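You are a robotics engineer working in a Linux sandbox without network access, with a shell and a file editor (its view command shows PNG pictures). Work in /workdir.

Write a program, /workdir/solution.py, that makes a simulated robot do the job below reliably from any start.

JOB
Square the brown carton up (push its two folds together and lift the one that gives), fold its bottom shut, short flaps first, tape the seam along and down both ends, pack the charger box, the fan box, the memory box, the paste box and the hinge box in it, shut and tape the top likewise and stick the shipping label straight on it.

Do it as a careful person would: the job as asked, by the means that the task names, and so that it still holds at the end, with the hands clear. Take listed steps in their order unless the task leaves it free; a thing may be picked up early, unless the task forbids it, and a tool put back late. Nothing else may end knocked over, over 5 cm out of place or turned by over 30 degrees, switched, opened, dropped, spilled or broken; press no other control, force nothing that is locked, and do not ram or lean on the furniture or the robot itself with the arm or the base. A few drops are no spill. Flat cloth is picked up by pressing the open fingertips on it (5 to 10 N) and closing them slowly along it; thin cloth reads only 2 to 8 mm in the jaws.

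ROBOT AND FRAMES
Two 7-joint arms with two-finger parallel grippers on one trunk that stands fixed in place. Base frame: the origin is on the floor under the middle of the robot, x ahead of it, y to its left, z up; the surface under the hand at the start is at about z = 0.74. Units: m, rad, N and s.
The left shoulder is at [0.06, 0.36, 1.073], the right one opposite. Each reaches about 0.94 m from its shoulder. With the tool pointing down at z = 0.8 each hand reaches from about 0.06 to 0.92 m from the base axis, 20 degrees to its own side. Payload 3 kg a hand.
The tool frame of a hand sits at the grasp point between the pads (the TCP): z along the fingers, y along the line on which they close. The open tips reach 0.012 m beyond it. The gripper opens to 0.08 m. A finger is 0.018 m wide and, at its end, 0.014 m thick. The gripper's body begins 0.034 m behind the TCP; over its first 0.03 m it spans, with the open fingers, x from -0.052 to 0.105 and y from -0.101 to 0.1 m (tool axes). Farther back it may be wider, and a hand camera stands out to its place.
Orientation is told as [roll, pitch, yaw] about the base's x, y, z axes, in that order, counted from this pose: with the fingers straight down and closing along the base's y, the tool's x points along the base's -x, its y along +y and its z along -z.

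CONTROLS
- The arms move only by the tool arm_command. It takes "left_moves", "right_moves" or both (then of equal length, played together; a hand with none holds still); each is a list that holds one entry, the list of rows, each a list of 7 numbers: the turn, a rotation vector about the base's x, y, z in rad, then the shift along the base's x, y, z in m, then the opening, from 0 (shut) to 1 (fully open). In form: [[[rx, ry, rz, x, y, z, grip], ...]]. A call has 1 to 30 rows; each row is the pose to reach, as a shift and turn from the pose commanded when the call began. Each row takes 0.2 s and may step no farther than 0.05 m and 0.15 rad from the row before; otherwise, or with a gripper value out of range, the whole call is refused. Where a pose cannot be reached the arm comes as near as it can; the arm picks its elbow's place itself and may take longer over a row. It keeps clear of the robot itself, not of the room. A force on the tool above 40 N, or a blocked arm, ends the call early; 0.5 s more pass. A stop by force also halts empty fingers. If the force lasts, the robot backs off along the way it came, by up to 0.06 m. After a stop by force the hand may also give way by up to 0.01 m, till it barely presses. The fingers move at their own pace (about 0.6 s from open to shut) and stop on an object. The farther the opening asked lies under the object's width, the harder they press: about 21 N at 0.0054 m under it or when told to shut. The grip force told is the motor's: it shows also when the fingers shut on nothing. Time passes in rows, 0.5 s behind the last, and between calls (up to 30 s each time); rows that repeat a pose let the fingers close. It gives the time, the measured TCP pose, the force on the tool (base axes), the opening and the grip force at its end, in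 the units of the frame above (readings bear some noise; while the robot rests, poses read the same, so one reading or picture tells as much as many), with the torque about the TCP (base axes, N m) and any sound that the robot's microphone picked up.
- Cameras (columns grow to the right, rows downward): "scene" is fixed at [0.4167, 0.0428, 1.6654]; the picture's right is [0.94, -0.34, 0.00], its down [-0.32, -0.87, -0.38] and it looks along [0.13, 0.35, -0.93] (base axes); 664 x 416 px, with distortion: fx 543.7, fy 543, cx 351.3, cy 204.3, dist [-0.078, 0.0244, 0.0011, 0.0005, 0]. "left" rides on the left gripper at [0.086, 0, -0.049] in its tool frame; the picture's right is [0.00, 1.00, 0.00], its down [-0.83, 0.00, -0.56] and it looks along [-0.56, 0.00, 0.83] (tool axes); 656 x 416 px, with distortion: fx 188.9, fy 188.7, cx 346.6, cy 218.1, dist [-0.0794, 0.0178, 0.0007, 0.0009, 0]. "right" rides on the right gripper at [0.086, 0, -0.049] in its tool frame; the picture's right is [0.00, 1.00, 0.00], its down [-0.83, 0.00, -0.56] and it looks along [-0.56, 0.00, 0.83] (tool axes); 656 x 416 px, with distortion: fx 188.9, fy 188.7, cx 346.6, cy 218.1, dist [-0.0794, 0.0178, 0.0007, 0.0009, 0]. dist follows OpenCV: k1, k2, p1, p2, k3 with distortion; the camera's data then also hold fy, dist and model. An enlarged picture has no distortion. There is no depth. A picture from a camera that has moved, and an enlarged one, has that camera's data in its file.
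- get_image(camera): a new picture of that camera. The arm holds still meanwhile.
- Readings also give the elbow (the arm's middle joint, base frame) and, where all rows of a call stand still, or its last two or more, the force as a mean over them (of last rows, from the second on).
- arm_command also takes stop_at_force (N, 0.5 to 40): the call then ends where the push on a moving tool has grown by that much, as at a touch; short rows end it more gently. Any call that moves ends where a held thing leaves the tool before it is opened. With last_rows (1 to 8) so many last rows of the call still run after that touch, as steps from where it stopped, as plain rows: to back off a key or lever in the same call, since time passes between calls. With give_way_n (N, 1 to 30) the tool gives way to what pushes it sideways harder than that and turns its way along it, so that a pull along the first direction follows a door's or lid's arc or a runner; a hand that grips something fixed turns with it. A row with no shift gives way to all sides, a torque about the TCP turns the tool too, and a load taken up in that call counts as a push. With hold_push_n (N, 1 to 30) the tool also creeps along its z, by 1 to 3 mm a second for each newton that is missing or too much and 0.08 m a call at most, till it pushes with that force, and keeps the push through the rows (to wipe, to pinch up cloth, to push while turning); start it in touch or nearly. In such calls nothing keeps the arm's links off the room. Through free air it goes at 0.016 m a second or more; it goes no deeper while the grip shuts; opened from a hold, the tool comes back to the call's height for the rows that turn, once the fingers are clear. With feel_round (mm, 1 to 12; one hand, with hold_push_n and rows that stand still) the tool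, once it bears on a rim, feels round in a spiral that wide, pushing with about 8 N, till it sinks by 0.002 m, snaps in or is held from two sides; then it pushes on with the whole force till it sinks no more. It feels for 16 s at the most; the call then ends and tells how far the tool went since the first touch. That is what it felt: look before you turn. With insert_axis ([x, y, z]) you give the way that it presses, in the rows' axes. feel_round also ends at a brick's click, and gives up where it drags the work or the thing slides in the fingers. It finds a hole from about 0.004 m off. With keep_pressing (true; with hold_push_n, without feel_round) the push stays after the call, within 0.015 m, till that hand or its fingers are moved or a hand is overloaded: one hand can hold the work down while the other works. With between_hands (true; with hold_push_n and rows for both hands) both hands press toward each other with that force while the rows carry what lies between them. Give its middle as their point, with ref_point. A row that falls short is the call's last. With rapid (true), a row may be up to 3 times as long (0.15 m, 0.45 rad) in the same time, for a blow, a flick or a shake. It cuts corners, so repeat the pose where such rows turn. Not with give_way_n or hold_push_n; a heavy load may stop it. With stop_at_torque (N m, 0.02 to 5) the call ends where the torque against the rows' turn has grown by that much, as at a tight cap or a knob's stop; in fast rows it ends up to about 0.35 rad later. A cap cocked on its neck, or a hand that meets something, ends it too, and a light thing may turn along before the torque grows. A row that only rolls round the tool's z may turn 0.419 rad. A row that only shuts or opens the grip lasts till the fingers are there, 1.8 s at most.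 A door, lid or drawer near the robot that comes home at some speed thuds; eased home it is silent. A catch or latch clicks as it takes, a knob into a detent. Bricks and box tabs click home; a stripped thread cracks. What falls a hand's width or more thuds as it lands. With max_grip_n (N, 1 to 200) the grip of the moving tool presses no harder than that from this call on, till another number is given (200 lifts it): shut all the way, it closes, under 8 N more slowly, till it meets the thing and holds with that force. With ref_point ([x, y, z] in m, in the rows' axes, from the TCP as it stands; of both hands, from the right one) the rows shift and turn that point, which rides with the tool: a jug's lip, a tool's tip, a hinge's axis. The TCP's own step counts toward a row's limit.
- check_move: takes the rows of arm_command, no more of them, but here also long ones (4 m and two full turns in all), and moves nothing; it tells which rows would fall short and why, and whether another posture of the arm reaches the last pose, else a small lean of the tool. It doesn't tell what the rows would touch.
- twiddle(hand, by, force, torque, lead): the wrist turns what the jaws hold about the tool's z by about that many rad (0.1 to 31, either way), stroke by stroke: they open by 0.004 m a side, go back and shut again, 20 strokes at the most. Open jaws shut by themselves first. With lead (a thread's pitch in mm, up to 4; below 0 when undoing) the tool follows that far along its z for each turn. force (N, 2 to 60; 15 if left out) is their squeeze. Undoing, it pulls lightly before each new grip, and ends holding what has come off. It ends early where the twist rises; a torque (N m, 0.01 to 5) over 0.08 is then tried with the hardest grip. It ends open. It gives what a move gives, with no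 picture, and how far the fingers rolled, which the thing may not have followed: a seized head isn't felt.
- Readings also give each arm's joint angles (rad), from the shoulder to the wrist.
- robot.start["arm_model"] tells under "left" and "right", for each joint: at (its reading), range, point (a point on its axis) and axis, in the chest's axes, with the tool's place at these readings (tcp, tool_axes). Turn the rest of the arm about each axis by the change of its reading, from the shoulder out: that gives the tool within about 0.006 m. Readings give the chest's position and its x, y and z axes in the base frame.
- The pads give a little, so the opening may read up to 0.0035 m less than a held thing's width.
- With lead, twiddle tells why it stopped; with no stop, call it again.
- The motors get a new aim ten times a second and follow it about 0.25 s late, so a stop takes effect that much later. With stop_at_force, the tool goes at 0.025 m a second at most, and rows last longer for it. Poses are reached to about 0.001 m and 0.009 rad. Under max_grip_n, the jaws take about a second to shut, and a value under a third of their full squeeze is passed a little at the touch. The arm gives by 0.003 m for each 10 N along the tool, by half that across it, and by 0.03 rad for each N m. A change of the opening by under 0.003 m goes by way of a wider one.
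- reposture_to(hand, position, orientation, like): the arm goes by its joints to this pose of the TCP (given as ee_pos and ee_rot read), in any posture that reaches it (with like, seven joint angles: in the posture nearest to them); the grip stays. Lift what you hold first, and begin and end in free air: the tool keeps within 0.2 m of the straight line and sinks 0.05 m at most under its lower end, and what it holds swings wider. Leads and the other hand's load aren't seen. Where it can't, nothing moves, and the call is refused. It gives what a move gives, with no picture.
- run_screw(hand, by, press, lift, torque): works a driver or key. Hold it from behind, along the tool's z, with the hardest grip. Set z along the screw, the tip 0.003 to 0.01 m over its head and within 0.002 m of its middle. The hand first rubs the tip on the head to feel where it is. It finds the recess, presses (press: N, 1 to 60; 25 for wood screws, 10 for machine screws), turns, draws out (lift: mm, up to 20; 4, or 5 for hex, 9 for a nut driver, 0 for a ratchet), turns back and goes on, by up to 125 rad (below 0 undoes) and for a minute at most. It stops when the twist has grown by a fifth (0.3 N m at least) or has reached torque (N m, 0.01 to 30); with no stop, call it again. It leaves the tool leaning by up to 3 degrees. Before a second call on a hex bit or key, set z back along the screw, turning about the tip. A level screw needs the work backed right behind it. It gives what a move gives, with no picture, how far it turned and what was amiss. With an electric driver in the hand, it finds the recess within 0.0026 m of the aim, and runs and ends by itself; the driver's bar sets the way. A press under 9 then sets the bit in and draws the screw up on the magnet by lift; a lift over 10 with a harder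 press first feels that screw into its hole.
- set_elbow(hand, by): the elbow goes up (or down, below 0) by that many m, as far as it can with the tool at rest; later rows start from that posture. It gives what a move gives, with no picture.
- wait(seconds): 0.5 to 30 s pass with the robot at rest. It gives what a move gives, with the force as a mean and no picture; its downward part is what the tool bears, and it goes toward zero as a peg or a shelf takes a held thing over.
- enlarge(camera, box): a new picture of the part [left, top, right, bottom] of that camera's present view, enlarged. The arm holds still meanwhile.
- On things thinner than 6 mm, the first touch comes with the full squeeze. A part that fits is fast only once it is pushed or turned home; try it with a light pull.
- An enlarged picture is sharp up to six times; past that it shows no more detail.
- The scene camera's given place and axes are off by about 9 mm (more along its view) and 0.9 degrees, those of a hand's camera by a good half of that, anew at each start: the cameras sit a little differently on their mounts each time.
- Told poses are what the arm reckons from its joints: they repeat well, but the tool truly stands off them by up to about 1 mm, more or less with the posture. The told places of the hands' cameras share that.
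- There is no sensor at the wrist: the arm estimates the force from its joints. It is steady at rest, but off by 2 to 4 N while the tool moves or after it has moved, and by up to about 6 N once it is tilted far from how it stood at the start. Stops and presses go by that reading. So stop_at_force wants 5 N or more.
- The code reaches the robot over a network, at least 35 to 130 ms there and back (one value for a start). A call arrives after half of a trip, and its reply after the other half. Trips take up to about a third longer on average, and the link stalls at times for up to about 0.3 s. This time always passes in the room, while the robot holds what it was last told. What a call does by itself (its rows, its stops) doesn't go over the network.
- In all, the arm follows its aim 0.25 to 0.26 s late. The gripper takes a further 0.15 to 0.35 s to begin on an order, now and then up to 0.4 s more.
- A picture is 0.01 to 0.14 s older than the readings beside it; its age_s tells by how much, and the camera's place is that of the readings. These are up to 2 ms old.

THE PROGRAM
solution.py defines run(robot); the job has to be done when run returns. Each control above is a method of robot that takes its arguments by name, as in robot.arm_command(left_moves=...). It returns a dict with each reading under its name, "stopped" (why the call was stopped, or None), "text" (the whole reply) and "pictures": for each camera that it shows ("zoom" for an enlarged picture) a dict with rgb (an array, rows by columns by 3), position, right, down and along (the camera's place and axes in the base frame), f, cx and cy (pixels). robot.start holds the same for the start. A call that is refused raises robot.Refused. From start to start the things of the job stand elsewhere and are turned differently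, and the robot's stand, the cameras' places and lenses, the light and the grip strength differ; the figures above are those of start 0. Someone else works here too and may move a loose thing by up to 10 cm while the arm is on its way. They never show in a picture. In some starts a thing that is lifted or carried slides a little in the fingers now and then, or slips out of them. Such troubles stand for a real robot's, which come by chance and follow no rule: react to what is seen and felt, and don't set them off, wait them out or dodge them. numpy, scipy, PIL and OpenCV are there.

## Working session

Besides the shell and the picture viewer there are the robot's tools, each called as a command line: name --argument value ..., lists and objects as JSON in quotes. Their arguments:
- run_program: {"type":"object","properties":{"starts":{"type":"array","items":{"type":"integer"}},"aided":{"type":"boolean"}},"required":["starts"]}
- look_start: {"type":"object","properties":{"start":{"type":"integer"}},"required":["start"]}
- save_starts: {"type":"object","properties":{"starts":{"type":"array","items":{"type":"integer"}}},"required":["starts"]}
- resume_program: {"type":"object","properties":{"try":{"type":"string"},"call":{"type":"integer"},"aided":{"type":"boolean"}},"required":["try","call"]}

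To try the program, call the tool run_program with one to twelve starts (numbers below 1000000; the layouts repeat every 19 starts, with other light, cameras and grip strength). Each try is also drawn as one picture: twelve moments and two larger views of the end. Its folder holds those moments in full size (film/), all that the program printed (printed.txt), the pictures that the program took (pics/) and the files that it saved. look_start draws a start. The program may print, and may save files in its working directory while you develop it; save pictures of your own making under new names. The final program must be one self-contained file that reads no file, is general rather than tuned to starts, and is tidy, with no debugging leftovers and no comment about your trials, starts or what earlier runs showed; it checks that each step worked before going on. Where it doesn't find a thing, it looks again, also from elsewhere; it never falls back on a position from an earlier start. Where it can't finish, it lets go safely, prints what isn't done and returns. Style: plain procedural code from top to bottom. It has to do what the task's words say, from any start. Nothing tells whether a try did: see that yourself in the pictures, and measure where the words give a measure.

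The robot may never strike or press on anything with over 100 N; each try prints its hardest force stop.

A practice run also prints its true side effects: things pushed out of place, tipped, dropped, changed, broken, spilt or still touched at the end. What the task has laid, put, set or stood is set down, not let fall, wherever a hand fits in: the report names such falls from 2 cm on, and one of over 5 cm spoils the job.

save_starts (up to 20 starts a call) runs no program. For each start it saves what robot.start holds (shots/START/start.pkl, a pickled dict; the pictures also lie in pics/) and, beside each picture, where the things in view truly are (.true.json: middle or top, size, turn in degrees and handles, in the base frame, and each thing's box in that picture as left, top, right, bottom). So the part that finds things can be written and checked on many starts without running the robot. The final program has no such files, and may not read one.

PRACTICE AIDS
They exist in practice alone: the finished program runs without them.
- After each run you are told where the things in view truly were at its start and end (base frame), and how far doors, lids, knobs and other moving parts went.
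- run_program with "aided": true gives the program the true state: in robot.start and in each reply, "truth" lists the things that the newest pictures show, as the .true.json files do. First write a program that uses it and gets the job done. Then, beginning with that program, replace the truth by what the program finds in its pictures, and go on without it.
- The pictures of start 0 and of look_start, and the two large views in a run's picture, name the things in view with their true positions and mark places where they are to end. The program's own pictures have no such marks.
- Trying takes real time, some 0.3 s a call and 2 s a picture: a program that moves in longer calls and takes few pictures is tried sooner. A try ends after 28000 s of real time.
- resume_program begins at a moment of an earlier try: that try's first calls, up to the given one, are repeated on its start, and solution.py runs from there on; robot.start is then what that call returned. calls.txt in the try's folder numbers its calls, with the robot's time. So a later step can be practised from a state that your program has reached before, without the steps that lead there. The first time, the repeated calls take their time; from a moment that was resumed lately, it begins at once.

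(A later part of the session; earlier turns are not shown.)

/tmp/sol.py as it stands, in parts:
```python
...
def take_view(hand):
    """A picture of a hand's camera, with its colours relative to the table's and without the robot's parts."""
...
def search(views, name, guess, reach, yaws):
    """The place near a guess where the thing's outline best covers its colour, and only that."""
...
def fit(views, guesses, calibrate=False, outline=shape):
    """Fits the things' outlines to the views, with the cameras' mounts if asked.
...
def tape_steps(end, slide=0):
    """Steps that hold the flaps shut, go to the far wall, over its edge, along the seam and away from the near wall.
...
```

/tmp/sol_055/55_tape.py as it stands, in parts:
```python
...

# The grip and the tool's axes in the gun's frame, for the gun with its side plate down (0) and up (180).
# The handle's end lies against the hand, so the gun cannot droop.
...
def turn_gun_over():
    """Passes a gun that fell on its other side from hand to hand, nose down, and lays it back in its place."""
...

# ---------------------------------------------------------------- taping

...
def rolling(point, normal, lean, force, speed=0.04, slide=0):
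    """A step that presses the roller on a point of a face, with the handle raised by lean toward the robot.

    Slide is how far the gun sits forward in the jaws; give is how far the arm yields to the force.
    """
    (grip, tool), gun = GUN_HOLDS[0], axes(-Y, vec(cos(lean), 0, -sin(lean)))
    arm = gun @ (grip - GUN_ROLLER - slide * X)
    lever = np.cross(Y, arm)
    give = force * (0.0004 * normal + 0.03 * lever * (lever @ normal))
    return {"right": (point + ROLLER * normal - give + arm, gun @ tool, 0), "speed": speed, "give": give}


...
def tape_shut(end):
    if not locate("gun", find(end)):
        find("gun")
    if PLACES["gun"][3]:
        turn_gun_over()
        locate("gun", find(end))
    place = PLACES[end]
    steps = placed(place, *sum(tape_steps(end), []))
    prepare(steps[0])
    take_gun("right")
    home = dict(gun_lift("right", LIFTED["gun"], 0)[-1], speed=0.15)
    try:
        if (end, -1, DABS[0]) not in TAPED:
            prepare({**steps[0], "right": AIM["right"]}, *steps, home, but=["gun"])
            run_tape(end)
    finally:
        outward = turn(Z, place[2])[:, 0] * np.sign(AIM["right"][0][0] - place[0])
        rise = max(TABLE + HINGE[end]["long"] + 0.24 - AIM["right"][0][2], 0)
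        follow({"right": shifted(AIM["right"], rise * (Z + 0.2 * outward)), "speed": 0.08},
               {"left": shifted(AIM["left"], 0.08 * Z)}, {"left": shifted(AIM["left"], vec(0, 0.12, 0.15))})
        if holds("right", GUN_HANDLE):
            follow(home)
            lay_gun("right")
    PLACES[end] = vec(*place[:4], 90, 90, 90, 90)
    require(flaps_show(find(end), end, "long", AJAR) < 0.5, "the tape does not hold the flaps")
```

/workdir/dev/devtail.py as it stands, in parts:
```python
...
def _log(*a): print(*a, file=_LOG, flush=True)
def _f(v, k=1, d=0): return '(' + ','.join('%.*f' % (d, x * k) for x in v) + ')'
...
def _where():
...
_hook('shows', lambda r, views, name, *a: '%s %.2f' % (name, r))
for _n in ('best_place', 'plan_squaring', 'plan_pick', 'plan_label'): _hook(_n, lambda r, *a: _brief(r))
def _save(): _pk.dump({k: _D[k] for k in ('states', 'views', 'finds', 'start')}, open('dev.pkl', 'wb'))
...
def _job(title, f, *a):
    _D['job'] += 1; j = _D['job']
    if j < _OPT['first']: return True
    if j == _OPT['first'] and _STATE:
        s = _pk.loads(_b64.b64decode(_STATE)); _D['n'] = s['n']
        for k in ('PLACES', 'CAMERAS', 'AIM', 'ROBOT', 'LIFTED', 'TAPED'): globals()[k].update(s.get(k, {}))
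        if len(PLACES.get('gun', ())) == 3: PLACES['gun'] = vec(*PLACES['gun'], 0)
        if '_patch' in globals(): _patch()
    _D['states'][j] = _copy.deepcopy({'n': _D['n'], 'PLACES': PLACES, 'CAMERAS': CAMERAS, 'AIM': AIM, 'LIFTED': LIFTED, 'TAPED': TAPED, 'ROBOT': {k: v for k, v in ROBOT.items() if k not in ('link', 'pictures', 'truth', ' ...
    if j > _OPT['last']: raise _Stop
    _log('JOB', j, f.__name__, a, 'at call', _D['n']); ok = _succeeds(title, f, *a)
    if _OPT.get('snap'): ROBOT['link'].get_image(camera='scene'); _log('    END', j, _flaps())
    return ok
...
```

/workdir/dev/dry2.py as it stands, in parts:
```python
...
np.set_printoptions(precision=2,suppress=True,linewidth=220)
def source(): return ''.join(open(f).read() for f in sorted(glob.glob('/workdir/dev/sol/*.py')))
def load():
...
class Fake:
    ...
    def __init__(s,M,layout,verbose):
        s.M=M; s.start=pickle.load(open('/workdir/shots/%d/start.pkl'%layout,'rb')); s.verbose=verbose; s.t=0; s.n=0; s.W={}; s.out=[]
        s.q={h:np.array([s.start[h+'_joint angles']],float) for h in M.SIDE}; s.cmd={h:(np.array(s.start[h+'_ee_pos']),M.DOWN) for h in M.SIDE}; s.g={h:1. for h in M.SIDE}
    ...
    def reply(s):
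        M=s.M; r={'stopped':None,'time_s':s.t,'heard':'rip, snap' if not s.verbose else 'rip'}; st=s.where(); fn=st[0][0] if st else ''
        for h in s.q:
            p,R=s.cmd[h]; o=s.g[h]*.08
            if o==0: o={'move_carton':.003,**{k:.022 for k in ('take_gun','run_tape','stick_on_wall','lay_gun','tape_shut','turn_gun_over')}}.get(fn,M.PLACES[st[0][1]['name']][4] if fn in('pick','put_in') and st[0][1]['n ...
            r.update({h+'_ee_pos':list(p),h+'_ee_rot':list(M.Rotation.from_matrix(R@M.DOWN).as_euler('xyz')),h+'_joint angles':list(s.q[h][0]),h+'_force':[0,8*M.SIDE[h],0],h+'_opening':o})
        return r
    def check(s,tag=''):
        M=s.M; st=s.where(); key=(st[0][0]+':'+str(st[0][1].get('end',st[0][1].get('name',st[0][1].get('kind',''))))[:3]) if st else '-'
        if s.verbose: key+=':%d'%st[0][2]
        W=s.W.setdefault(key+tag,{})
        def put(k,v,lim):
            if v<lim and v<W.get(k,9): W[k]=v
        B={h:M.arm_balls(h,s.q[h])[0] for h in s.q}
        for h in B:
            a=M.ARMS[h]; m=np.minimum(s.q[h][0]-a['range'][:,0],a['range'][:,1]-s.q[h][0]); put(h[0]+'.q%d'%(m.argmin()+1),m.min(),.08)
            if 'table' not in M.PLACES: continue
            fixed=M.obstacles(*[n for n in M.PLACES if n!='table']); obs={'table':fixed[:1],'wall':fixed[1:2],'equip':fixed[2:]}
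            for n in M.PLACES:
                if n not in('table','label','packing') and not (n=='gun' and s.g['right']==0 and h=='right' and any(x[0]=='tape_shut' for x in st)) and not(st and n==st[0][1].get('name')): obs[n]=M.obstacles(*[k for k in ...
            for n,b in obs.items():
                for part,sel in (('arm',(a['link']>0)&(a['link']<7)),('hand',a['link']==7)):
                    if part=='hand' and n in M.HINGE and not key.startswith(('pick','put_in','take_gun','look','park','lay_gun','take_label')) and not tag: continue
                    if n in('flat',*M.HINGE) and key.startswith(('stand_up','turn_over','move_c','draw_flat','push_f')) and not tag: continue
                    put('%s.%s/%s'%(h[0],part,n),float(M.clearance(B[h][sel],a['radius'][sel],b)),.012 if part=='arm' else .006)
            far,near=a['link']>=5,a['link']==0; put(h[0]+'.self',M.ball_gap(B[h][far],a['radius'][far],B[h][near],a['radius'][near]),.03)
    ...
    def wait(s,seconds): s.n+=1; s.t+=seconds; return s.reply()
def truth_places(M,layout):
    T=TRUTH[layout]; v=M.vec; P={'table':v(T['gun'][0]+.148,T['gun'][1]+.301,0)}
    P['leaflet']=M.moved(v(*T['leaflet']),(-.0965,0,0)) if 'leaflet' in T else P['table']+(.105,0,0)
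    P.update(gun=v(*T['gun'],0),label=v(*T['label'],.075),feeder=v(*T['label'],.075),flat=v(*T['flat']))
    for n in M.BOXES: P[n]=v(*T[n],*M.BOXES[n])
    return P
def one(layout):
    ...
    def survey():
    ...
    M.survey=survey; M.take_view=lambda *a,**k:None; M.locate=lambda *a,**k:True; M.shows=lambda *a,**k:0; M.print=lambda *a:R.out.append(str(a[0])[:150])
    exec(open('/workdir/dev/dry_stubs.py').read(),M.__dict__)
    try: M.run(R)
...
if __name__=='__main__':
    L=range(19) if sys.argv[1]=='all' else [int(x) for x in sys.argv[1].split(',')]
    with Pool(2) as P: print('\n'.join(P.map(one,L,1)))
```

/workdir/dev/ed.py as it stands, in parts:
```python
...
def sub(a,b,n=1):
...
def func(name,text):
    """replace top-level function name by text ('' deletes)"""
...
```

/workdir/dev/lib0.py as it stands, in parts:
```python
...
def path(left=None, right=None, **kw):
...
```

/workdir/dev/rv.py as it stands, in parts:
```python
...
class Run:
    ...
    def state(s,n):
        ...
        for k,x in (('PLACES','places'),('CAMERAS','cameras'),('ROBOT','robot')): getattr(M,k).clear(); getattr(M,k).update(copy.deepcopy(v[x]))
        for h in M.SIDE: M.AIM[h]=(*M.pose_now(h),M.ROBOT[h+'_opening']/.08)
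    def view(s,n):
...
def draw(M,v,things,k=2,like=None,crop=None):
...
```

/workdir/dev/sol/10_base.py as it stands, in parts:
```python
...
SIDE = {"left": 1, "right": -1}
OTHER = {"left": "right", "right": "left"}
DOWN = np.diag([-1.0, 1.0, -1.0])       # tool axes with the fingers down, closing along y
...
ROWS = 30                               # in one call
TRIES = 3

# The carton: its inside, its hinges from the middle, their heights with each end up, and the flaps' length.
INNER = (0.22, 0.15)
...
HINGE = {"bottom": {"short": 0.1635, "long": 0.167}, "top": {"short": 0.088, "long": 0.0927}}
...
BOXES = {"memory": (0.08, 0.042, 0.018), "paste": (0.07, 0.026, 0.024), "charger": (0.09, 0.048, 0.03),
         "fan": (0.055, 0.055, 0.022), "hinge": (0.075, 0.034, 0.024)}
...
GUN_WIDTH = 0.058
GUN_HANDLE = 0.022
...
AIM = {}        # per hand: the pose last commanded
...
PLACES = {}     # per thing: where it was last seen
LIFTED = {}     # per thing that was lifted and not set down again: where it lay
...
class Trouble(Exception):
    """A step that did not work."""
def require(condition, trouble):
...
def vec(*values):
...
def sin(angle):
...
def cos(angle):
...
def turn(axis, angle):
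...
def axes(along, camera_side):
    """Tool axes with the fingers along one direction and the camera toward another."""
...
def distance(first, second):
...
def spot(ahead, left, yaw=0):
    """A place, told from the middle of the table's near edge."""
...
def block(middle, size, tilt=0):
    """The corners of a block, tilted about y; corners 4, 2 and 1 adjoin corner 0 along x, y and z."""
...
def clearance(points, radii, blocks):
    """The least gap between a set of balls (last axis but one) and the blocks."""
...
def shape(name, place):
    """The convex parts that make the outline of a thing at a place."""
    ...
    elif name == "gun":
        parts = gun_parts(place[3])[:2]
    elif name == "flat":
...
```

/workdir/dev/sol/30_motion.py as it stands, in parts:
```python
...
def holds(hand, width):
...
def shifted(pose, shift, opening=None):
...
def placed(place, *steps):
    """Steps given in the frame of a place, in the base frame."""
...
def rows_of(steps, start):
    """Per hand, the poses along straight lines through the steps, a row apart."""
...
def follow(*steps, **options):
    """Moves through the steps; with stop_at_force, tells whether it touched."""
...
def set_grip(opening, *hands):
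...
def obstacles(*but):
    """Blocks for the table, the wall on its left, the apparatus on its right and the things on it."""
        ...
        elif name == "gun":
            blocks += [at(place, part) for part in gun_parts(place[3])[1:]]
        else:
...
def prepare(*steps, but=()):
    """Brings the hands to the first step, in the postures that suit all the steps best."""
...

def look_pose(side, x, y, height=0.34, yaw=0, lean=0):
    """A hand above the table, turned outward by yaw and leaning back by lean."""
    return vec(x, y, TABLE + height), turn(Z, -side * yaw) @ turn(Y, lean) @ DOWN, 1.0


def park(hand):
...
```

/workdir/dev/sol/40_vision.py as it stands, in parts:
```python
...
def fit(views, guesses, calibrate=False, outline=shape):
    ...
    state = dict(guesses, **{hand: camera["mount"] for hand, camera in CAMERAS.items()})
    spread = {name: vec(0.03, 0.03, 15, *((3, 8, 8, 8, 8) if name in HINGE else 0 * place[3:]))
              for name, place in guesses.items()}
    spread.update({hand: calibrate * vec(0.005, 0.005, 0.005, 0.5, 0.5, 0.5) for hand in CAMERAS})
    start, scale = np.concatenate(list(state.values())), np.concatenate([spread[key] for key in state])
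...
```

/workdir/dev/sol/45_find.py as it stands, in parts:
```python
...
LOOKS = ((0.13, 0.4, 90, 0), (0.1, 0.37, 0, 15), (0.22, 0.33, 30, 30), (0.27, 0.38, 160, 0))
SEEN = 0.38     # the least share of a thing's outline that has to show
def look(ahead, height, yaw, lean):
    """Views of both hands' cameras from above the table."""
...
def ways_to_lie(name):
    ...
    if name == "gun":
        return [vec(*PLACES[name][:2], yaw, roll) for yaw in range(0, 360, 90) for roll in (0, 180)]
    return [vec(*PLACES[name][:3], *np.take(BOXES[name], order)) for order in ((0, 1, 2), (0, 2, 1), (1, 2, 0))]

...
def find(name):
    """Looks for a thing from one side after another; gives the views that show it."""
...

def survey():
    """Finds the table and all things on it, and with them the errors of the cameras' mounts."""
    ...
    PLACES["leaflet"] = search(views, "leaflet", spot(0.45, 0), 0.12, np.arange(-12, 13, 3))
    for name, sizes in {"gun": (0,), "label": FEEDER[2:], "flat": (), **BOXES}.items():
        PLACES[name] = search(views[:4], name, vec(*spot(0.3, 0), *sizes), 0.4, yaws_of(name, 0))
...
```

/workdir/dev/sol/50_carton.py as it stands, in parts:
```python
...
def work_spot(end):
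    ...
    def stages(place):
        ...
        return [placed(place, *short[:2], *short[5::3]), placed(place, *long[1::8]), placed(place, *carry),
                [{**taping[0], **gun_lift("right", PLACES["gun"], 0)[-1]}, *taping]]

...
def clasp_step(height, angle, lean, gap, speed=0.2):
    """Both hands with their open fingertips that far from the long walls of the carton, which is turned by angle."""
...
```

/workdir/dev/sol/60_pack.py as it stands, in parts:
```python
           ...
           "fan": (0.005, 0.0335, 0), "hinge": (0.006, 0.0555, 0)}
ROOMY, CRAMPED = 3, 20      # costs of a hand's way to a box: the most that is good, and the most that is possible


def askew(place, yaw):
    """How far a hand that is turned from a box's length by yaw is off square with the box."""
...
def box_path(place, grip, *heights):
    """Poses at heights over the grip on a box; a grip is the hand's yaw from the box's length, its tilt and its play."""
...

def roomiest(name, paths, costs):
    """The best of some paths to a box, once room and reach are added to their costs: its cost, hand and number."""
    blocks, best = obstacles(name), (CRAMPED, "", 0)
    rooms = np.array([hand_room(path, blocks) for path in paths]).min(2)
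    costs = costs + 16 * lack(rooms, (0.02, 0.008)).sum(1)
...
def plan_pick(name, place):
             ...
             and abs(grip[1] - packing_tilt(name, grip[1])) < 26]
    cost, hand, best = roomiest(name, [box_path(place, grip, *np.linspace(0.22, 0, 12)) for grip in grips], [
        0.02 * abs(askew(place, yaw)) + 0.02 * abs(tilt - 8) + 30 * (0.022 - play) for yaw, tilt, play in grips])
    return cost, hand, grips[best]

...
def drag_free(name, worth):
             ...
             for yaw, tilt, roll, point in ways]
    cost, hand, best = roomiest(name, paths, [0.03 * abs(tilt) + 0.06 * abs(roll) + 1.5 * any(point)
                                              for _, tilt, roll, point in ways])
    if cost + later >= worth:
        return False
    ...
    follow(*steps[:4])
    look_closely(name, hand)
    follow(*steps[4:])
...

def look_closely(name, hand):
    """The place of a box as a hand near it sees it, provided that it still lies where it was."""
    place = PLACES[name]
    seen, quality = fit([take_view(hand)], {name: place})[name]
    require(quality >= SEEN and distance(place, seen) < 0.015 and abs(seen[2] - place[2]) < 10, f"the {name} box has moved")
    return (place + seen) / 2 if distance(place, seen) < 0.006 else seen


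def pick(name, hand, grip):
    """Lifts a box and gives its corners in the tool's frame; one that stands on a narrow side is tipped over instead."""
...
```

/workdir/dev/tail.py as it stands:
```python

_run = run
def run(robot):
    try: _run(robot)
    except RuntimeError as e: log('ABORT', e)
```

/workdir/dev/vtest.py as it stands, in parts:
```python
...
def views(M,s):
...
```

```bash
cd /workdir/dev && python3 - <<'E'
s=open('dry2.py').read()
s=s.replace("'/workdir/shots/%d/start.pkl'%layout","'/workdir/shots/%d/start.pkl'%(layout%19)")
s=s.replace("def truth_places(M,layout):\n","""def mixed(M,layout):
    rng=np.random.default_rng(layout); table=truth_places(M,layout%19)['table']; table[1]=rng.choice([.14,.14,.19,.19,.24]); g=np.linspace(-.5,.5,13)
    def rel(n): P=truth_places(M,int(rng.integers(19))); p=P[n].copy(); p[:2]+=table[:2]-P['table'][:2]; return p
    while True:
        M.PLACES.clear(); M.PLACES.update(table=table,leaflet=table+(.105,0,0),gun=rel('gun'))
        for n in ('feeder','flat',*M.BOXES):
            for _ in range(30):
                p=rel(n); p[:3]+=rng.normal(size=3)*(.006,.004,3); c=M.shape(n,p)[0]; e=c[[4,2]]-c[0]; pts=np.array([c.mean(0)+a*e[0]+b*e[1] for a in g for b in g]); pts[:,2]=.746
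                if M.clearance(pts,0,M.obstacles('table'))>.012 and pts[:,1].max()<table[1]+.39: M.PLACES[n]=p; break
            else: break
        else: return dict(M.PLACES,label=M.PLACES['feeder'])
def truth_places(M,layout):
    if layout>18: return mixed(M,layout)
""")
s=s.replace("[int(x) for x in sys.argv[1].split(',')]","range(*map(int,sys.argv[1].split('-'))) if '-' in sys.argv[1] else [int(x) for x in sys.argv[1].split(',')]")
open('dry2.py','w').write(s)
open('dry_stubs.py','a').write('''_rng=np.random.default_rng(1); _seen={}
def locate(name,*a):
    if name in ('flat','bottom','top') and _os.environ.get('NOISE') and _seen.get(name)!=tuple(PLACES[name][:3]):
        p=PLACES[name].copy(); p[:3]+=_rng.uniform(-1,1,3)*(.003,.003,1)+(0,0,1.5); PLACES[name]=p; _seen[name]=tuple(p[:3])
    return True
def clasp_approach(lean=20,_c=clasp_approach):
    import sys as _s
    if _s._getframe(1).f_code.co_name=='turn_over' and lean!=20 and 'lean' in _s._getframe(1).f_locals: _o.append('lean%d'%lean)
    return _c(lean)
''')
E
python3 --version; (NOISE=1 HIDE=look,put_in python3 dry2.py all > /tmp/dry_all.txt 2>&1 &) ; sleep 5
```

```text
Python 3.13.15
```

```bash
cd /workdir && cat > dev/dabs.py <<'E'
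import sys,glob,pickle,re
for d in sorted(sum([glob.glob('/workdir/runs/'+g) for g in sys.argv[1:]],[])):
    D=pickle.load(open(d+'/dev.pkl','rb')); g=max(max(v['robot'].get(h+'_grasp_force',0) for h in('left','right')) for v in D['views']); o=''
    for l in open(d+'/log.txt'):
        if l.startswith('JOB') and 'tape' in l: o+=' || '; first=True
        if ' stick_on_wall:' in l and l[0]=='#': o+=('R' if 'rip' in l else '.')
        if ' feel_slide:' in l and l[0]=='#': o+='f'
        m=re.search(r'(run_tape|stick_on).*\|r.* o(\d+\.\d)',l)
        if m and float(m[2])>22.6: o+='(%s)'%m[2]
    print(d[14:],'g%.0f'%g,o)
E
python3 dev/dabs.py '05[56]*'; python3 dev/mont.py /tmp/m.png 2 1 runs/056_start44/pics/121_scene.png runs/056_start44/pics/123_right.png
```

```text
055_start22 g20  || ..R...RfRR || R..RfRR
055_start29 g39  || RRfRR || RRfRR
055_start30 g29  || RRfRR || RRfRR
055_start32 g39  || RRfRR || RRfRR
055_start33 g25  || RRfRR || RRfRR
055_start34 g23  || RRfRR || RRfRR
055_start35 g40  || RRfRR || RRfRR
055_start37 g23  || RRfRR || RRf.R.R
056_start31 g26  || RRfRR || RRfRR
056_start38 g36  || RRfRR || RRfRR
056_start39 g26  || RRffRR || RRffRR
056_start40 g22  || RRfRR
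056_start42 g24  || RRfRR || RRfRR
056_start43 g29 
056_start44 g22  || ..
056_start45 g23  || RRfRR || RRfRR
```

View /tmp/m.png

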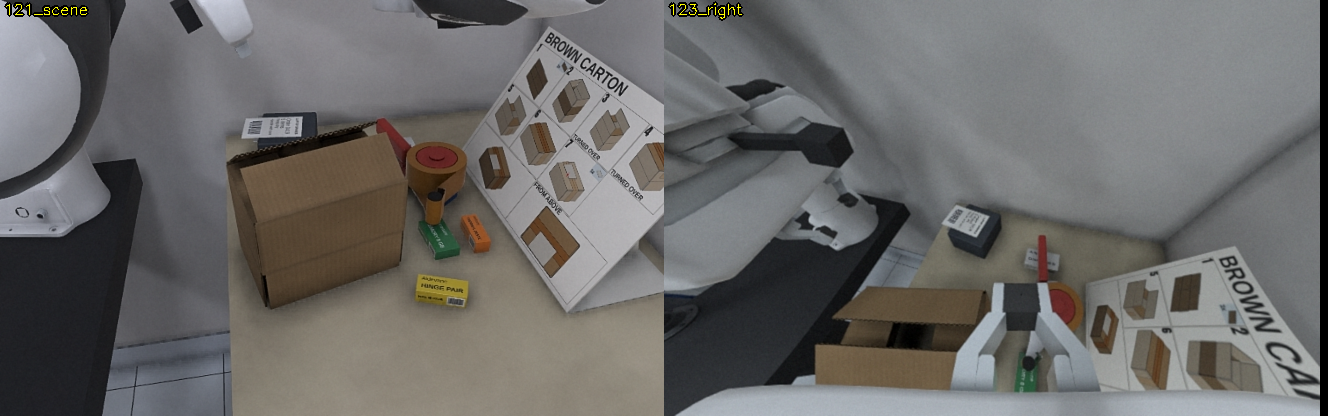

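```bash
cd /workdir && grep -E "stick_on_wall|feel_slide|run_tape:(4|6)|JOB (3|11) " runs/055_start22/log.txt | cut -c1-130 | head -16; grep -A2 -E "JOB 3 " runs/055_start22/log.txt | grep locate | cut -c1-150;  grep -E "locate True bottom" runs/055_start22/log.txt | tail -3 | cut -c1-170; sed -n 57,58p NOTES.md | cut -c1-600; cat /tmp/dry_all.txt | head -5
```

```text
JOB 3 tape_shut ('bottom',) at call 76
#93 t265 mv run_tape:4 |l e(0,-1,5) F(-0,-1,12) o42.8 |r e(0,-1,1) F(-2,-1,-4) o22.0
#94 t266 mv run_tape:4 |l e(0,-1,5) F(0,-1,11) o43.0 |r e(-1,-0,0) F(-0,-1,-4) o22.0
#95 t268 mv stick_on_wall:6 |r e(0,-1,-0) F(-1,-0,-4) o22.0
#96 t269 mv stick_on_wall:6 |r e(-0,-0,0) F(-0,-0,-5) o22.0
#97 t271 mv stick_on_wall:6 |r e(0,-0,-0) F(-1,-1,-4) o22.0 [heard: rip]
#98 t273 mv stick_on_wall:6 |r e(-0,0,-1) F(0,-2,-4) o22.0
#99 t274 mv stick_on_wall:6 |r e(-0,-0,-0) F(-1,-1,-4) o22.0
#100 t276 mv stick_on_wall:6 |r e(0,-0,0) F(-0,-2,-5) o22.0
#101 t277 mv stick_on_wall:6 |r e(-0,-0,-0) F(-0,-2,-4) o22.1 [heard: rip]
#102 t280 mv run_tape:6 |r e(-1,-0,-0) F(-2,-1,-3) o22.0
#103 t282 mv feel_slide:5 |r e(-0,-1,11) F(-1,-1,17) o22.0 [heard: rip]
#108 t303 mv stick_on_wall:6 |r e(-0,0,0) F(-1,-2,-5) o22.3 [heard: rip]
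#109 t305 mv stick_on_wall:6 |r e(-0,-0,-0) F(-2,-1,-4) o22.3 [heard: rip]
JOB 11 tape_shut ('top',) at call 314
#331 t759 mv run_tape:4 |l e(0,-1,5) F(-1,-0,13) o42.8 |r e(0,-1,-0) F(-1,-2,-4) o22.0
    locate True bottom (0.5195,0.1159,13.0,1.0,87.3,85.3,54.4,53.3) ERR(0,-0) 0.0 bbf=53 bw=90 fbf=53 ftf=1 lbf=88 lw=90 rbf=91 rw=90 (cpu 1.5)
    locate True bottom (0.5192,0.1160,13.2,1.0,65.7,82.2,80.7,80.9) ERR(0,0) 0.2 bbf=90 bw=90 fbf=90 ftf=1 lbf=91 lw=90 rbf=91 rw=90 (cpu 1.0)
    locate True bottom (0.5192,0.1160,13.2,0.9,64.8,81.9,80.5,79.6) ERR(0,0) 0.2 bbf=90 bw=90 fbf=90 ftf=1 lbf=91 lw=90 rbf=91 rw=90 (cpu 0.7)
```

```bash
cd /workdir/dev && while pgrep -f "dry2.py all" >/dev/null; do sleep 10; done; grep -vE "^  (\(|m:|lean|DRAG)" /tmp/dry_all.txt | cut -c1-170 | head -90; grep -c lean /tmp/dry_all.txt
```

```text
Still running in the background as job /tmp/bash_jobs.1000/20659cd623a7 (pid 12859).
```

```bash
kill -- -$(cat /tmp/bash_jobs.1000/20659cd623a7/pid); ps aux | grep "[d]ry2" | wc -l; wc -l /tmp/dry_all.txt; grep -vE "^  (\(|m:|lean|DRAG)" /tmp/dry_all.txt | cut -c1-170 | head -80; grep -c lean /tmp/dry_all.txt
```

```text
3
0 /tmp/dry_all.txt
0
```

```bash
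cd /workdir/dev && cat > /tmp/p1.py <<'E'
import sys; sys.path.insert(0,'/workdir/dev')
from ed import *
func('gun_parts','''def gun_frame(roll, pitch, rise):
    """The gun's middle and axes in the frame of its place; it rises where it lies on other things."""
    return (GUN_WIDTH / 2 + rise) * Z, turn(Y, pitch) @ turn(X, roll)


def gun_parts(roll, pitch, rise):
    """The gun's tape and handle, and blocks round the rest; rolled over, its plate hides part of the handle."""
    angles, length = np.arange(0, 360, 20), 0.128 if cos(roll) > 0 else 0.106
    tape = np.vstack([np.c_[0.038 + 0.054 * cos(angles), 0.01 + 0.054 * sin(angles), 0 * angles + z]
                      for z in (-0.025, 0.025)])
    handle = block((length / 2 - 0.151, -0.017, 0), (length, GUN_HANDLE, 0.03))
    nose = block((0.12, -0.04, 0), (0.07, 0.05, GUN_WIDTH))
    reel = [block(0, (0.108, 0.045, GUN_WIDTH)) @ turn(Z, angle) + (0.038, 0.01, 0) for angle in (0, 45, 90, 135)]
    middle, lying = gun_frame(roll, pitch, rise)
    return [middle + part @ lying.T for part in (tape, handle, nose, *reel)]''')
sub('gun_parts(place[3])[:2]','gun_parts(*place[3:])[:2]')
sub('gun_parts(place[3])[1:]','gun_parts(*place[3:])[1:]')
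sub('{"gun": (0,), ','{"gun": (0, 0, 0), ')
sub('''    spread = {name: vec(0.03, 0.03, 15, *((3, 8, 8, 8, 8) if name in HINGE else 0 * place[3:]))
              for name, place in guesses.items()}
''','''    loose = dict.fromkeys(HINGE, (3, 8, 8, 8, 8)) | ({"gun": (15, 15, 0.02)} if "gun" in LIFTED else {})
    spread = {name: vec(0.03, 0.03, 15, *loose.get(name, 0 * place[3:])) for name, place in guesses.items()}
''')
sub('''        return [vec(*PLACES[name][:2], yaw, roll) for yaw in range(0, 360, 90) for roll in (0, 180)]
''','''        rises = (0, 0.025, *(HINGE[end]["long"] for end in HINGE if end in PLACES))
        return [vec(*spot(0.3, 0, yaw), roll, 0, rise) for yaw in range(0, 360, 90) for roll in (0, 180) for rise in rises]
''')
func('look_closely','')
sub('''def survey():''','''def look_closely(name, hand):
    """The place of a thing as a hand near it sees it, provided that it still lies where it was."""
    place = PLACES[name]
    seen, quality = fit([take_view(hand)], {name: place})[name]
    require(quality >= SEEN and distance(place, seen) < 0.015 and abs(seen[2] - place[2]) < 10, f"the {name} has moved")
    return (place + seen) / 2 if distance(place, seen) < 0.007 else seen


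def survey():''')
sub('''def roomiest(name, paths, costs):
    """The best of some paths to a box, once room and reach are added to their costs: its cost, hand and number."""
    blocks, best = obstacles(name), (CRAMPED, "", 0)
''','''def roomiest(paths, costs, *but):
    """The best of some paths of a hand, once room and reach are added to their costs: its cost, hand and number."""
    blocks, best = obstacles(*but), (CRAMPED, "", 0)
''')
import re
s=open('/workdir/dev/sol/60_pack.py').read(); text=re.search(r'^def roomiest.*?(?=\n\n\n)',s,re.S|re.M)[0]; func('roomiest','')
sub('def look_pose(',text+'\n\n\ndef look_pose(')
sub('''ROOMY, CRAMPED = 3, 20      # costs of a hand's way to a box: the most that is good, and the most that is possible
''','')
sub('''TRIES = 3
''','''TRIES = 3
ROOMY, CRAMPED = 3, 20                  # costs of a hand's way to a thing: the most that is good, and that is possible
''')
sub('''    cost, hand, best = roomiest(name, [box_path(place, grip, *np.linspace(0.22, 0, 12)) for grip in grips], [
        0.02 * abs(askew(place, yaw)) + 0.02 * abs(tilt - 8) + 30 * (0.022 - play) for yaw, tilt, play in grips])
''','''    costs = [0.02 * abs(askew(place, yaw)) + 0.02 * abs(tilt - 8) + 30 * (0.022 - play) for yaw, tilt, play in grips]
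    cost, hand, best = roomiest([box_path(place, grip, *np.linspace(0.22, 0, 12)) for grip in grips], costs, name)
''')
sub('''    cost, hand, best = roomiest(name, paths, [0.03 * abs(tilt) + 0.06 * abs(roll) + 1.5 * any(point)
                                              for _, tilt, roll, point in ways])
''','''    costs = [0.03 * abs(tilt) + 0.06 * abs(roll) + 1.5 * any(point) for _, tilt, roll, point in ways]
    cost, hand, best = roomiest(paths, costs, name)
''')
s=open('/workdir/dev/sol/55_tape.py').read()
a,b=s.index('# The grip and the tool'),s.index('# ---------------------------------------------------------------- taping')
s=s[:a]+'''# The grip and the tool's axes in the gun's frame: for work, with the hand turned round, and from the side plate's side.
# The handle's end lies against the hand, so the gun cannot droop.
GUN_HOLDS = {"work": (vec(-0.04, -0.017, 0.003), turn(Y, -19) @ DOWN),
             "turned": (vec(-0.085, -0.017, 0.003), turn(Y, -22) @ turn(Z, 180) @ DOWN),
             "plate": (vec(-0.085, -0.017, -0.003), turn(X, 180) @ turn(Y, -22) @ turn(Z, 180) @ DOWN)}


def gun_grip(hand, hold, place, height, opening, speed=0.2):
    """A hand that high over its hold on the gun that lies at a place."""
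    (point, tool), (middle, lying) = GUN_HOLDS[hold], gun_frame(*place[3:])
    return placed(place, {hand: (middle + lying @ point + height * Z, lying @ tool, opening), "speed": speed})[0]


def gun_lift(hand, hold, place, opening):
    return [gun_grip(hand, hold, place, height, opening, speed) for height, speed in ((0.02, 0.04), (0.12, 0.1), (0.26, 0.2))]


def take_gun(hand, hold):
    descent = gun_lift(hand, hold, PLACES["gun"], 0.6)[::-1]
    prepare(*descent, but=["gun"])
    follow(dict(descent[1], speed=0.2))
    place = look_closely("gun", hand)
    follow(gun_grip(hand, hold, place, 0.03, 0.6, 0.1))
    follow(gun_grip(hand, hold, place, 0, 0.6, 0.025), stop_at_force=12)
    set_grip(0, hand)
    require(holds(hand, GUN_HANDLE), "the jaws miss the gun's handle")
    LIFTED.setdefault("gun", place)
    follow(*gun_lift(hand, hold, place, 0))
    require(holds(hand, GUN_HANDLE), "the gun slipped out of the fingers")


def lay_gun(hand, hold):
    """Lays the gun where it was first taken from."""
    place = LIFTED["gun"]
    descent = [gun_grip(hand, hold, place, height, 0, speed)
               for height, speed in ((0.26, 0.15), (0.045, 0.15), (0.02, 0.025), (0.002, 0.012), (-0.018, 0.005))]
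    prepare(*descent[:3], but=["gun"])
    follow(descent[1])
    follow(*descent[2:], stop_at_force=8)
    require(holds(hand, GUN_HANDLE), "the gun slipped out of the fingers")
    set_grip(0.6, hand)
    PLACES["gun"] = LIFTED.pop("gun")
    follow(*gun_lift(hand, hold, place, 0.6))


def pass_gun(giver, taker):
    """Passes the gun, nose down, from a hand on the side of its plate to the other hand."""
    def holding(hand, back, opening):
        (point, tool), hanging = GUN_HOLDS["plate" if hand == giver else "work"], axes(SIDE[taker] * Y, -Z)
        return {hand: (vec(0.48, 0, 1.2) + hanging @ (point - back * tool[:, 2]), hanging @ tool, opening), "speed": 0.05}

    prepare({**holding(giver, 0, 0), **holding(taker, 0.14, 0.8)}, holding(taker, 0, 0.8), holding(giver, 0.14, 0.8))
    follow(holding(taker, 0, 0.8), stop_at_force=12)
    set_grip(0, taker)
    require(holds(taker, GUN_HANDLE), "the second hand misses the gun's handle")
    set_grip(0.8, giver)
    follow(holding(giver, 0.14, 0.8))
    park(giver)


def return_gun():
    """Lays a gun that fell back in its place, right side up."""
    require(locate("gun", sum((look(*pose) for pose in LOOKS), [])), "the gun is not to be seen")
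    choice = ["work", "turned"] if cos(PLACES["gun"][3]) > 0 else ["plate"]
    paths = [[gun_grip("left", hold, PLACES["gun"], height, 0.6)["left"] for height in np.linspace(0.26, 0.005, 12)]
             for hold in choice]
    _, hand, best = roomiest(paths, np.arange(len(choice)), "gun", *BOXES)
    require(hand, "no hand reaches the gun")
    hold = choice[best]
    park(OTHER[hand])
    take_gun(hand, hold)
    if hold == "plate":
        pass_gun(hand, OTHER[hand])
        hand, hold = OTHER[hand], "work"
    lay_gun(hand, hold)


'''+s[b:]
s=s.replace('GUN_HOLDS[0]','GUN_HOLDS["work"]')
open('/workdir/dev/sol/55_tape.py','w').write(s)
sub('''    if not locate("gun", find(end)):
        find("gun")
    if PLACES["gun"][3]:
        turn_gun_over()
        locate("gun", find(end))
''','''    if "gun" in LIFTED:
        return_gun()
    if not locate("gun", find(end)):
        find("gun")
''')
sub('take_gun("right")','take_gun("right", "work")'); sub('lay_gun("right")','lay_gun("right", "work")')
sub('gun_lift("right", LIFTED','gun_lift("right", "work", LIFTED'); sub('gun_lift("right", PLACES','gun_lift("right", "work", PLACES')
E
for i in $(seq 55); do [ -s /tmp/dry_all.txt ] && break; sleep 10; done; grep -vE "^  (\(|m:|lean|DRAG)" /tmp/dry_all.txt | cut -c1-170 | head -80; grep -c lean /tmp/dry_all.txt
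```

```text
== 0: 307 calls, 738 s sim, cpu 104
  take_gun:: r.hand/gun -7
  run_tape:bot: r.q5 31
  stick_on_wall:bot: r.q5 13
  lay_gun:: r.hand/gun -23
  take_label:: l.q5 54
== 1: 306 calls, 726 s sim, cpu 103
  stand_up:: r.hand/gun 4
  take_gun:: r.hand/gun -7
  run_tape:bot: r.q4 68
  stick_on_wall:bot: r.q4 56
  lay_gun:: r.hand/gun -23 r.q7 63
  move_carton:top~: arms 18
== 2: 320 calls, 758 s sim, cpu 121
  take_gun:: r.hand/gun -7
  run_tape:bot: r.q4 68
  stick_on_wall:bot: r.q4 56
  lay_gun:: r.hand/gun -23 r.q7 64
  move_carton:top~: arms 18
  take_label:~: l.q4 75
  take_label:: l.q4 75
== 3: 307 calls, 727 s sim, cpu 108
  stand_up:: r.hand/gun 4
  take_gun:: r.hand/gun -7
  lay_gun:: r.hand/gun -23
  move_carton:top~: arms 20
== 4: 323 calls, 759 s sim, cpu 138
  stand_up:: r.hand/gun 2
  take_gun:: r.hand/gun -7
  lay_gun:: r.hand/gun -23
  move_carton:top~: arms 20
== 5: 323 calls, 762 s sim, cpu 128
  stand_up:~: l.q4 22
  stand_up:: l.q4 16 r.hand/gun -1
  take_gun:: r.hand/gun -7
  run_tape:bot: l.q4 36
  stick_on_wall:bot: r.q5 78
  lay_gun:: r.q6 29 r.hand/gun -23 r.q7 13
  turn_over:~: l.q4 50
  turn_over:: l.q4 21
  push_flaps:top: l.q4 58
  run_tape:top: r.q4 77
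  stick_on_wall:top: r.q4 62
== 6: 317 calls, 750 s sim, cpu 124
  take_gun:: r.hand/gun -7
  run_tape:bot: r.q4 68
  stick_on_wall:bot: r.q4 56
  lay_gun:: r.hand/gun -23 r.q7 64
  move_carton:top~: arms 18
== 7: 318 calls, 748 s sim, cpu 126
  take_gun:: r.hand/gun -7
  run_tape:bot: r.q4 67
  stick_on_wall:bot: r.q4 55
  lay_gun:: r.hand/gun -23 r.q7 62
== 8: 315 calls, 737 s sim, cpu 121
  take_gun:: r.hand/gun -7
  run_tape:bot: r.q4 67
  stick_on_wall:bot: r.q4 55
  lay_gun:: r.hand/gun -23 r.q7 63
  move_carton:top~: arms 18
== 9: 314 calls, 730 s sim, cpu 111
  take_gun:: r.hand/gun -7
  lay_gun:: r.hand/gun -23
  move_carton:top~: arms 21
== 10: 305 calls, 728 s sim, cpu 104
  take_gun:: r.hand/gun -7
  run_tape:bot: r.q4 68
  stick_on_wall:bot: r.q4 56
  lay_gun:: r.hand/gun -23 r.q7 64
  move_carton:top~: arms 18
== 11: 315 calls, 742 s sim, cpu 121
  stand_up:: r.hand/gun 2
  take_gun:: r.hand/gun -7
  lay_gun:: r.hand/gun -23
== 12: 317 calls, 753 s sim, cpu 127
  stand_up:: l.q4 43
  take_gun:: r.q7 0 r.hand/gun -7
  take_gun<tape_shut SHORT: right 6
  run_tape:bot: l.q4 46
  lay_gun:: r.q7 0 r.hand/gun -23
22
```

```bash
cd /workdir/dev && sed -n '/== 12/,$p' /tmp/dry_all.txt | grep -vE "^  (\(|m:|lean|DRAG)" | grep -E "==|/|SHORT| [0-9]$" | grep -vE "_gun:: r.hand/gun -?[0-9]+( r.q7 [0-9]+)?$" | cut -c1-120 | paste -sd' ' | sed 's/==/\n==/g'; grep -E "^  \(" /tmp/dry_all.txt | grep -v "m:" | head -3 | cut -c1-150; python3 /tmp/p1.py; python3 - <<'E'
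s=open('dry2.py').read()
s=s.replace("def source(): return ''.join(open(f).read() for f in sorted(glob.glob('/workdir/dev/sol/*.py')))","SRC=''.join(open(f).read() for f in sorted(glob.glob('/workdir/dev/sol/*.py'))); STUBS=open('/workdir/dev/dry_stubs.py').read()\ndef source(): return SRC").replace("exec(open('/workdir/dev/dry_stubs.py').read(),","exec(STUBS,")
s=s.replace("gun=v(*T['gun'],0)","gun=v(*T['gun'],0,0,0)").replace("'turn_gun_over'","'pass_gun'")
s=s.replace("not (n=='gun' and s.g['right']==0 and h=='right' and any(x[0]=='tape_shut' for x in st))","not (n=='gun' and (s.g['right']==0 or key.startswith(('take_gun','lay_gun'))) and h=='right' and any(x[0]=='tape_shut' for x in st))")
open('dry2.py','w').write(s)
s=open('dry_stubs.py').read()
s=s[:s.index('def clasp_approach')]+'''def clasp_step(*a,_c=clasp_step):
    if len(a)>4 and a[1]==0: _o.append('lean%d'%a[2])
    return _c(*a)
'''
open('dry_stubs.py','w').write(s)
s=open('rv.py').read()
s=s.replace("        for h in M.SIDE: M.AIM[h]=","        if len(M.PLACES.get('gun',()))==4: M.PLACES['gun']=M.vec(*M.PLACES['gun'],0,0)\n        for h in M.SIDE: M.AIM[h]=")
open('rv.py','w').write(s)
E
grep -n "== 3: PLACES" *.py | cut -c1-60; sed -i "s/if len(PLACES.get('gun', ())) == 3: PLACES\['gun'\] = vec(\*PLACES\['gun'\], 0)/if len(PLACES.get('gun', ())) == 4: PLACES['gun'] = vec(*PLACES['gun'], 0, 0)/" tail.py build.py 2>/dev/null
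cat > /tmp/a.py <<'E'
import sys; sys.path.insert(0,'/workdir/dev')
from rv import *
import time
r=Run('056_start44'); M=r.M
ns=[n for n in r.V if 106<n<112]; views=[r.view(n) for n in ns]; M.LIFTED['gun']=M.PLACES['gun']; t=time.time()
print(ns,M.locate('gun',views),M.PLACES['gun'],time.time()-t, M.fit(views,{'gun':M.PLACES['gun']}))
g=M.PLACES['gun']; views.append(r.view(101))
cv2.imwrite('/tmp/m.png',np.hstack([draw(M,v,[('gun',g)],3,None,(450,450)) for v in views]))
E
python3 /tmp/a.py
```

```text
== 12: 317 calls, 753 s sim, cpu 127   take_gun:: r.q7 0 r.hand/gun -7   take_gun<tape_shut SHORT: right 6   lay_gun:: r.q7 0 r.hand/gun -23   lay_gun<tape_shut SHORT: right 3 
== 13: 308 calls, 731 s sim, cpu 107 
== 14: 311 calls, 729 s sim, cpu 108   stand_up:: r.hand/gun 4 
== 15: 305 calls, 723 s sim, cpu 106   stand_up:: r.hand/gun 4 
== 16: 306 calls, 736 s sim, cpu 104   take_gun:: r.q7 0 r.hand/gun -7   take_gun<tape_shut SHORT: right 7   lay_gun:: r.q7 0 r.hand/gun -23   lay_gun<tape_shut SHORT: right 4 
== 17: 317 calls, 753 s sim, cpu 157   stand_up:: r.hand/gun 2 
== 18: 314 calls, 739 s sim, cpu 121   stand_up:: r.hand/gun 4
  (0.080,-0.040,-12)-1+1 (0.115,-0.060,12) (0.085,-0.055,0) lean30 lean40
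  (0.080,-0.020,0)+1+1 (0.115,-0.025,12) (0.085,-0.030,0) lean30 lean40
  (0.050,-0.080,-12)+1+1 (0.115,-0.025,12) (0.085,-0.030,0) lean30 lean40
devtail.py:105:        if len(PLACES.get('gun', ())) == 3: P
[110, 111] True [  0.712   0.301 281.489   6.426   0.57    0.018] 12.241442441940308 {'gun': (array([  0.712,   0.301, 281.316,   6.315,   0.31 ,   0.019]), np.float64(0.8108108108108109))}
```

View /tmp/m.png

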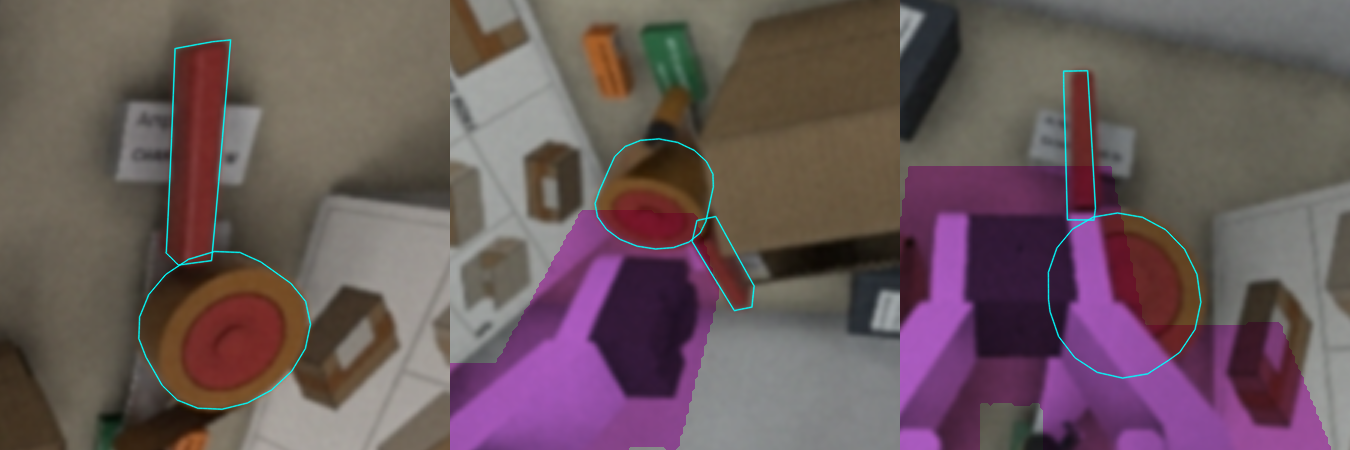

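```bash
cd /workdir/dev && sed -i "s/if len(PLACES.get('gun', ())) == 3: PLACES\['gun'\] = vec(\*PLACES\['gun'\], 0)/if len(PLACES.get('gun', ())) == 4: PLACES['gun'] = vec(*PLACES['gun'], 0, 0)/" devtail.py && sed -i "s/for _n in ('best_place', 'plan_squaring', 'plan_pick', 'plan_label')/for _n in ('best_place', 'plan_squaring', 'free_place', 'plan_label')/" devtail.py && cat >> devtail.py <<'E'
_roomiest = roomiest
def roomiest(*a):
    r = _roomiest(*a); w = _where()
    if not any(x.startswith('free_place') for x in w): _log('    roomiest', w[1], '%.1f' % r[0], r[1], r[2])
    return r
E
cat > x_drop.py <<'E'
_DROPS = [1.0, 0.8, 0.55, 1.0, 0.3, 0.9]
_run_tape = run_tape
def run_tape(end):
    if not _DROPS: return _run_tape(end)
    k = _DROPS.pop(0); approach = placed(PLACES[end], *tape_steps(end)[0])
    follow(*approach[:4]); rows = rows_of(approach[4:], AIM)['right']
    follow(*[{'right': p, 'speed': .24} for p in rows[:int(k * len(rows))]])
    _log('DROP', k, _f(AIM['right'][0], 1000))
    try: follow(*[{'right': shifted(AIM['right'], 0, .4)}] * 5)
    except Trouble: pass
    set_grip(0, 'right'); raise Trouble('test drop')
def _patch():
    global TRIES; TRIES = 5
E
cd .. && python3 dev/build.py resume=056_start44:3 last=3 extra=x_drop.py
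```

```text
resume /workdir/runs/056_start44 call 76 t 245.5 ['75 245.5 s arm_command', '76 245.6 s get_image', '77 247.4 s reposture_to']Traceback (most recent call last):
  File "/workdir/dev/build.py", line 12, in <module>
    src+='\n_OPT = %r\n_STATE = %r\n'%(opt,state)+(open(o['extra']).read() if 'extra' in o else '')+open('/workdir/dev/devtail.py').read()
                                                   ~~~~^^^^^^^^^^^^
FileNotFoundError: [Errno 2] No such file or directory: 'x_drop.py'
```

```bash
cd /workdir && python3 dev/build.py resume=056_start44:3 last=3 extra=dev/x_drop.py
```

```text
resume /workdir/runs/056_start44 call 76 t 245.5 ['75 245.5 s arm_command', '76 245.6 s get_image', '77 247.4 s reposture_to']
1825 lines
```

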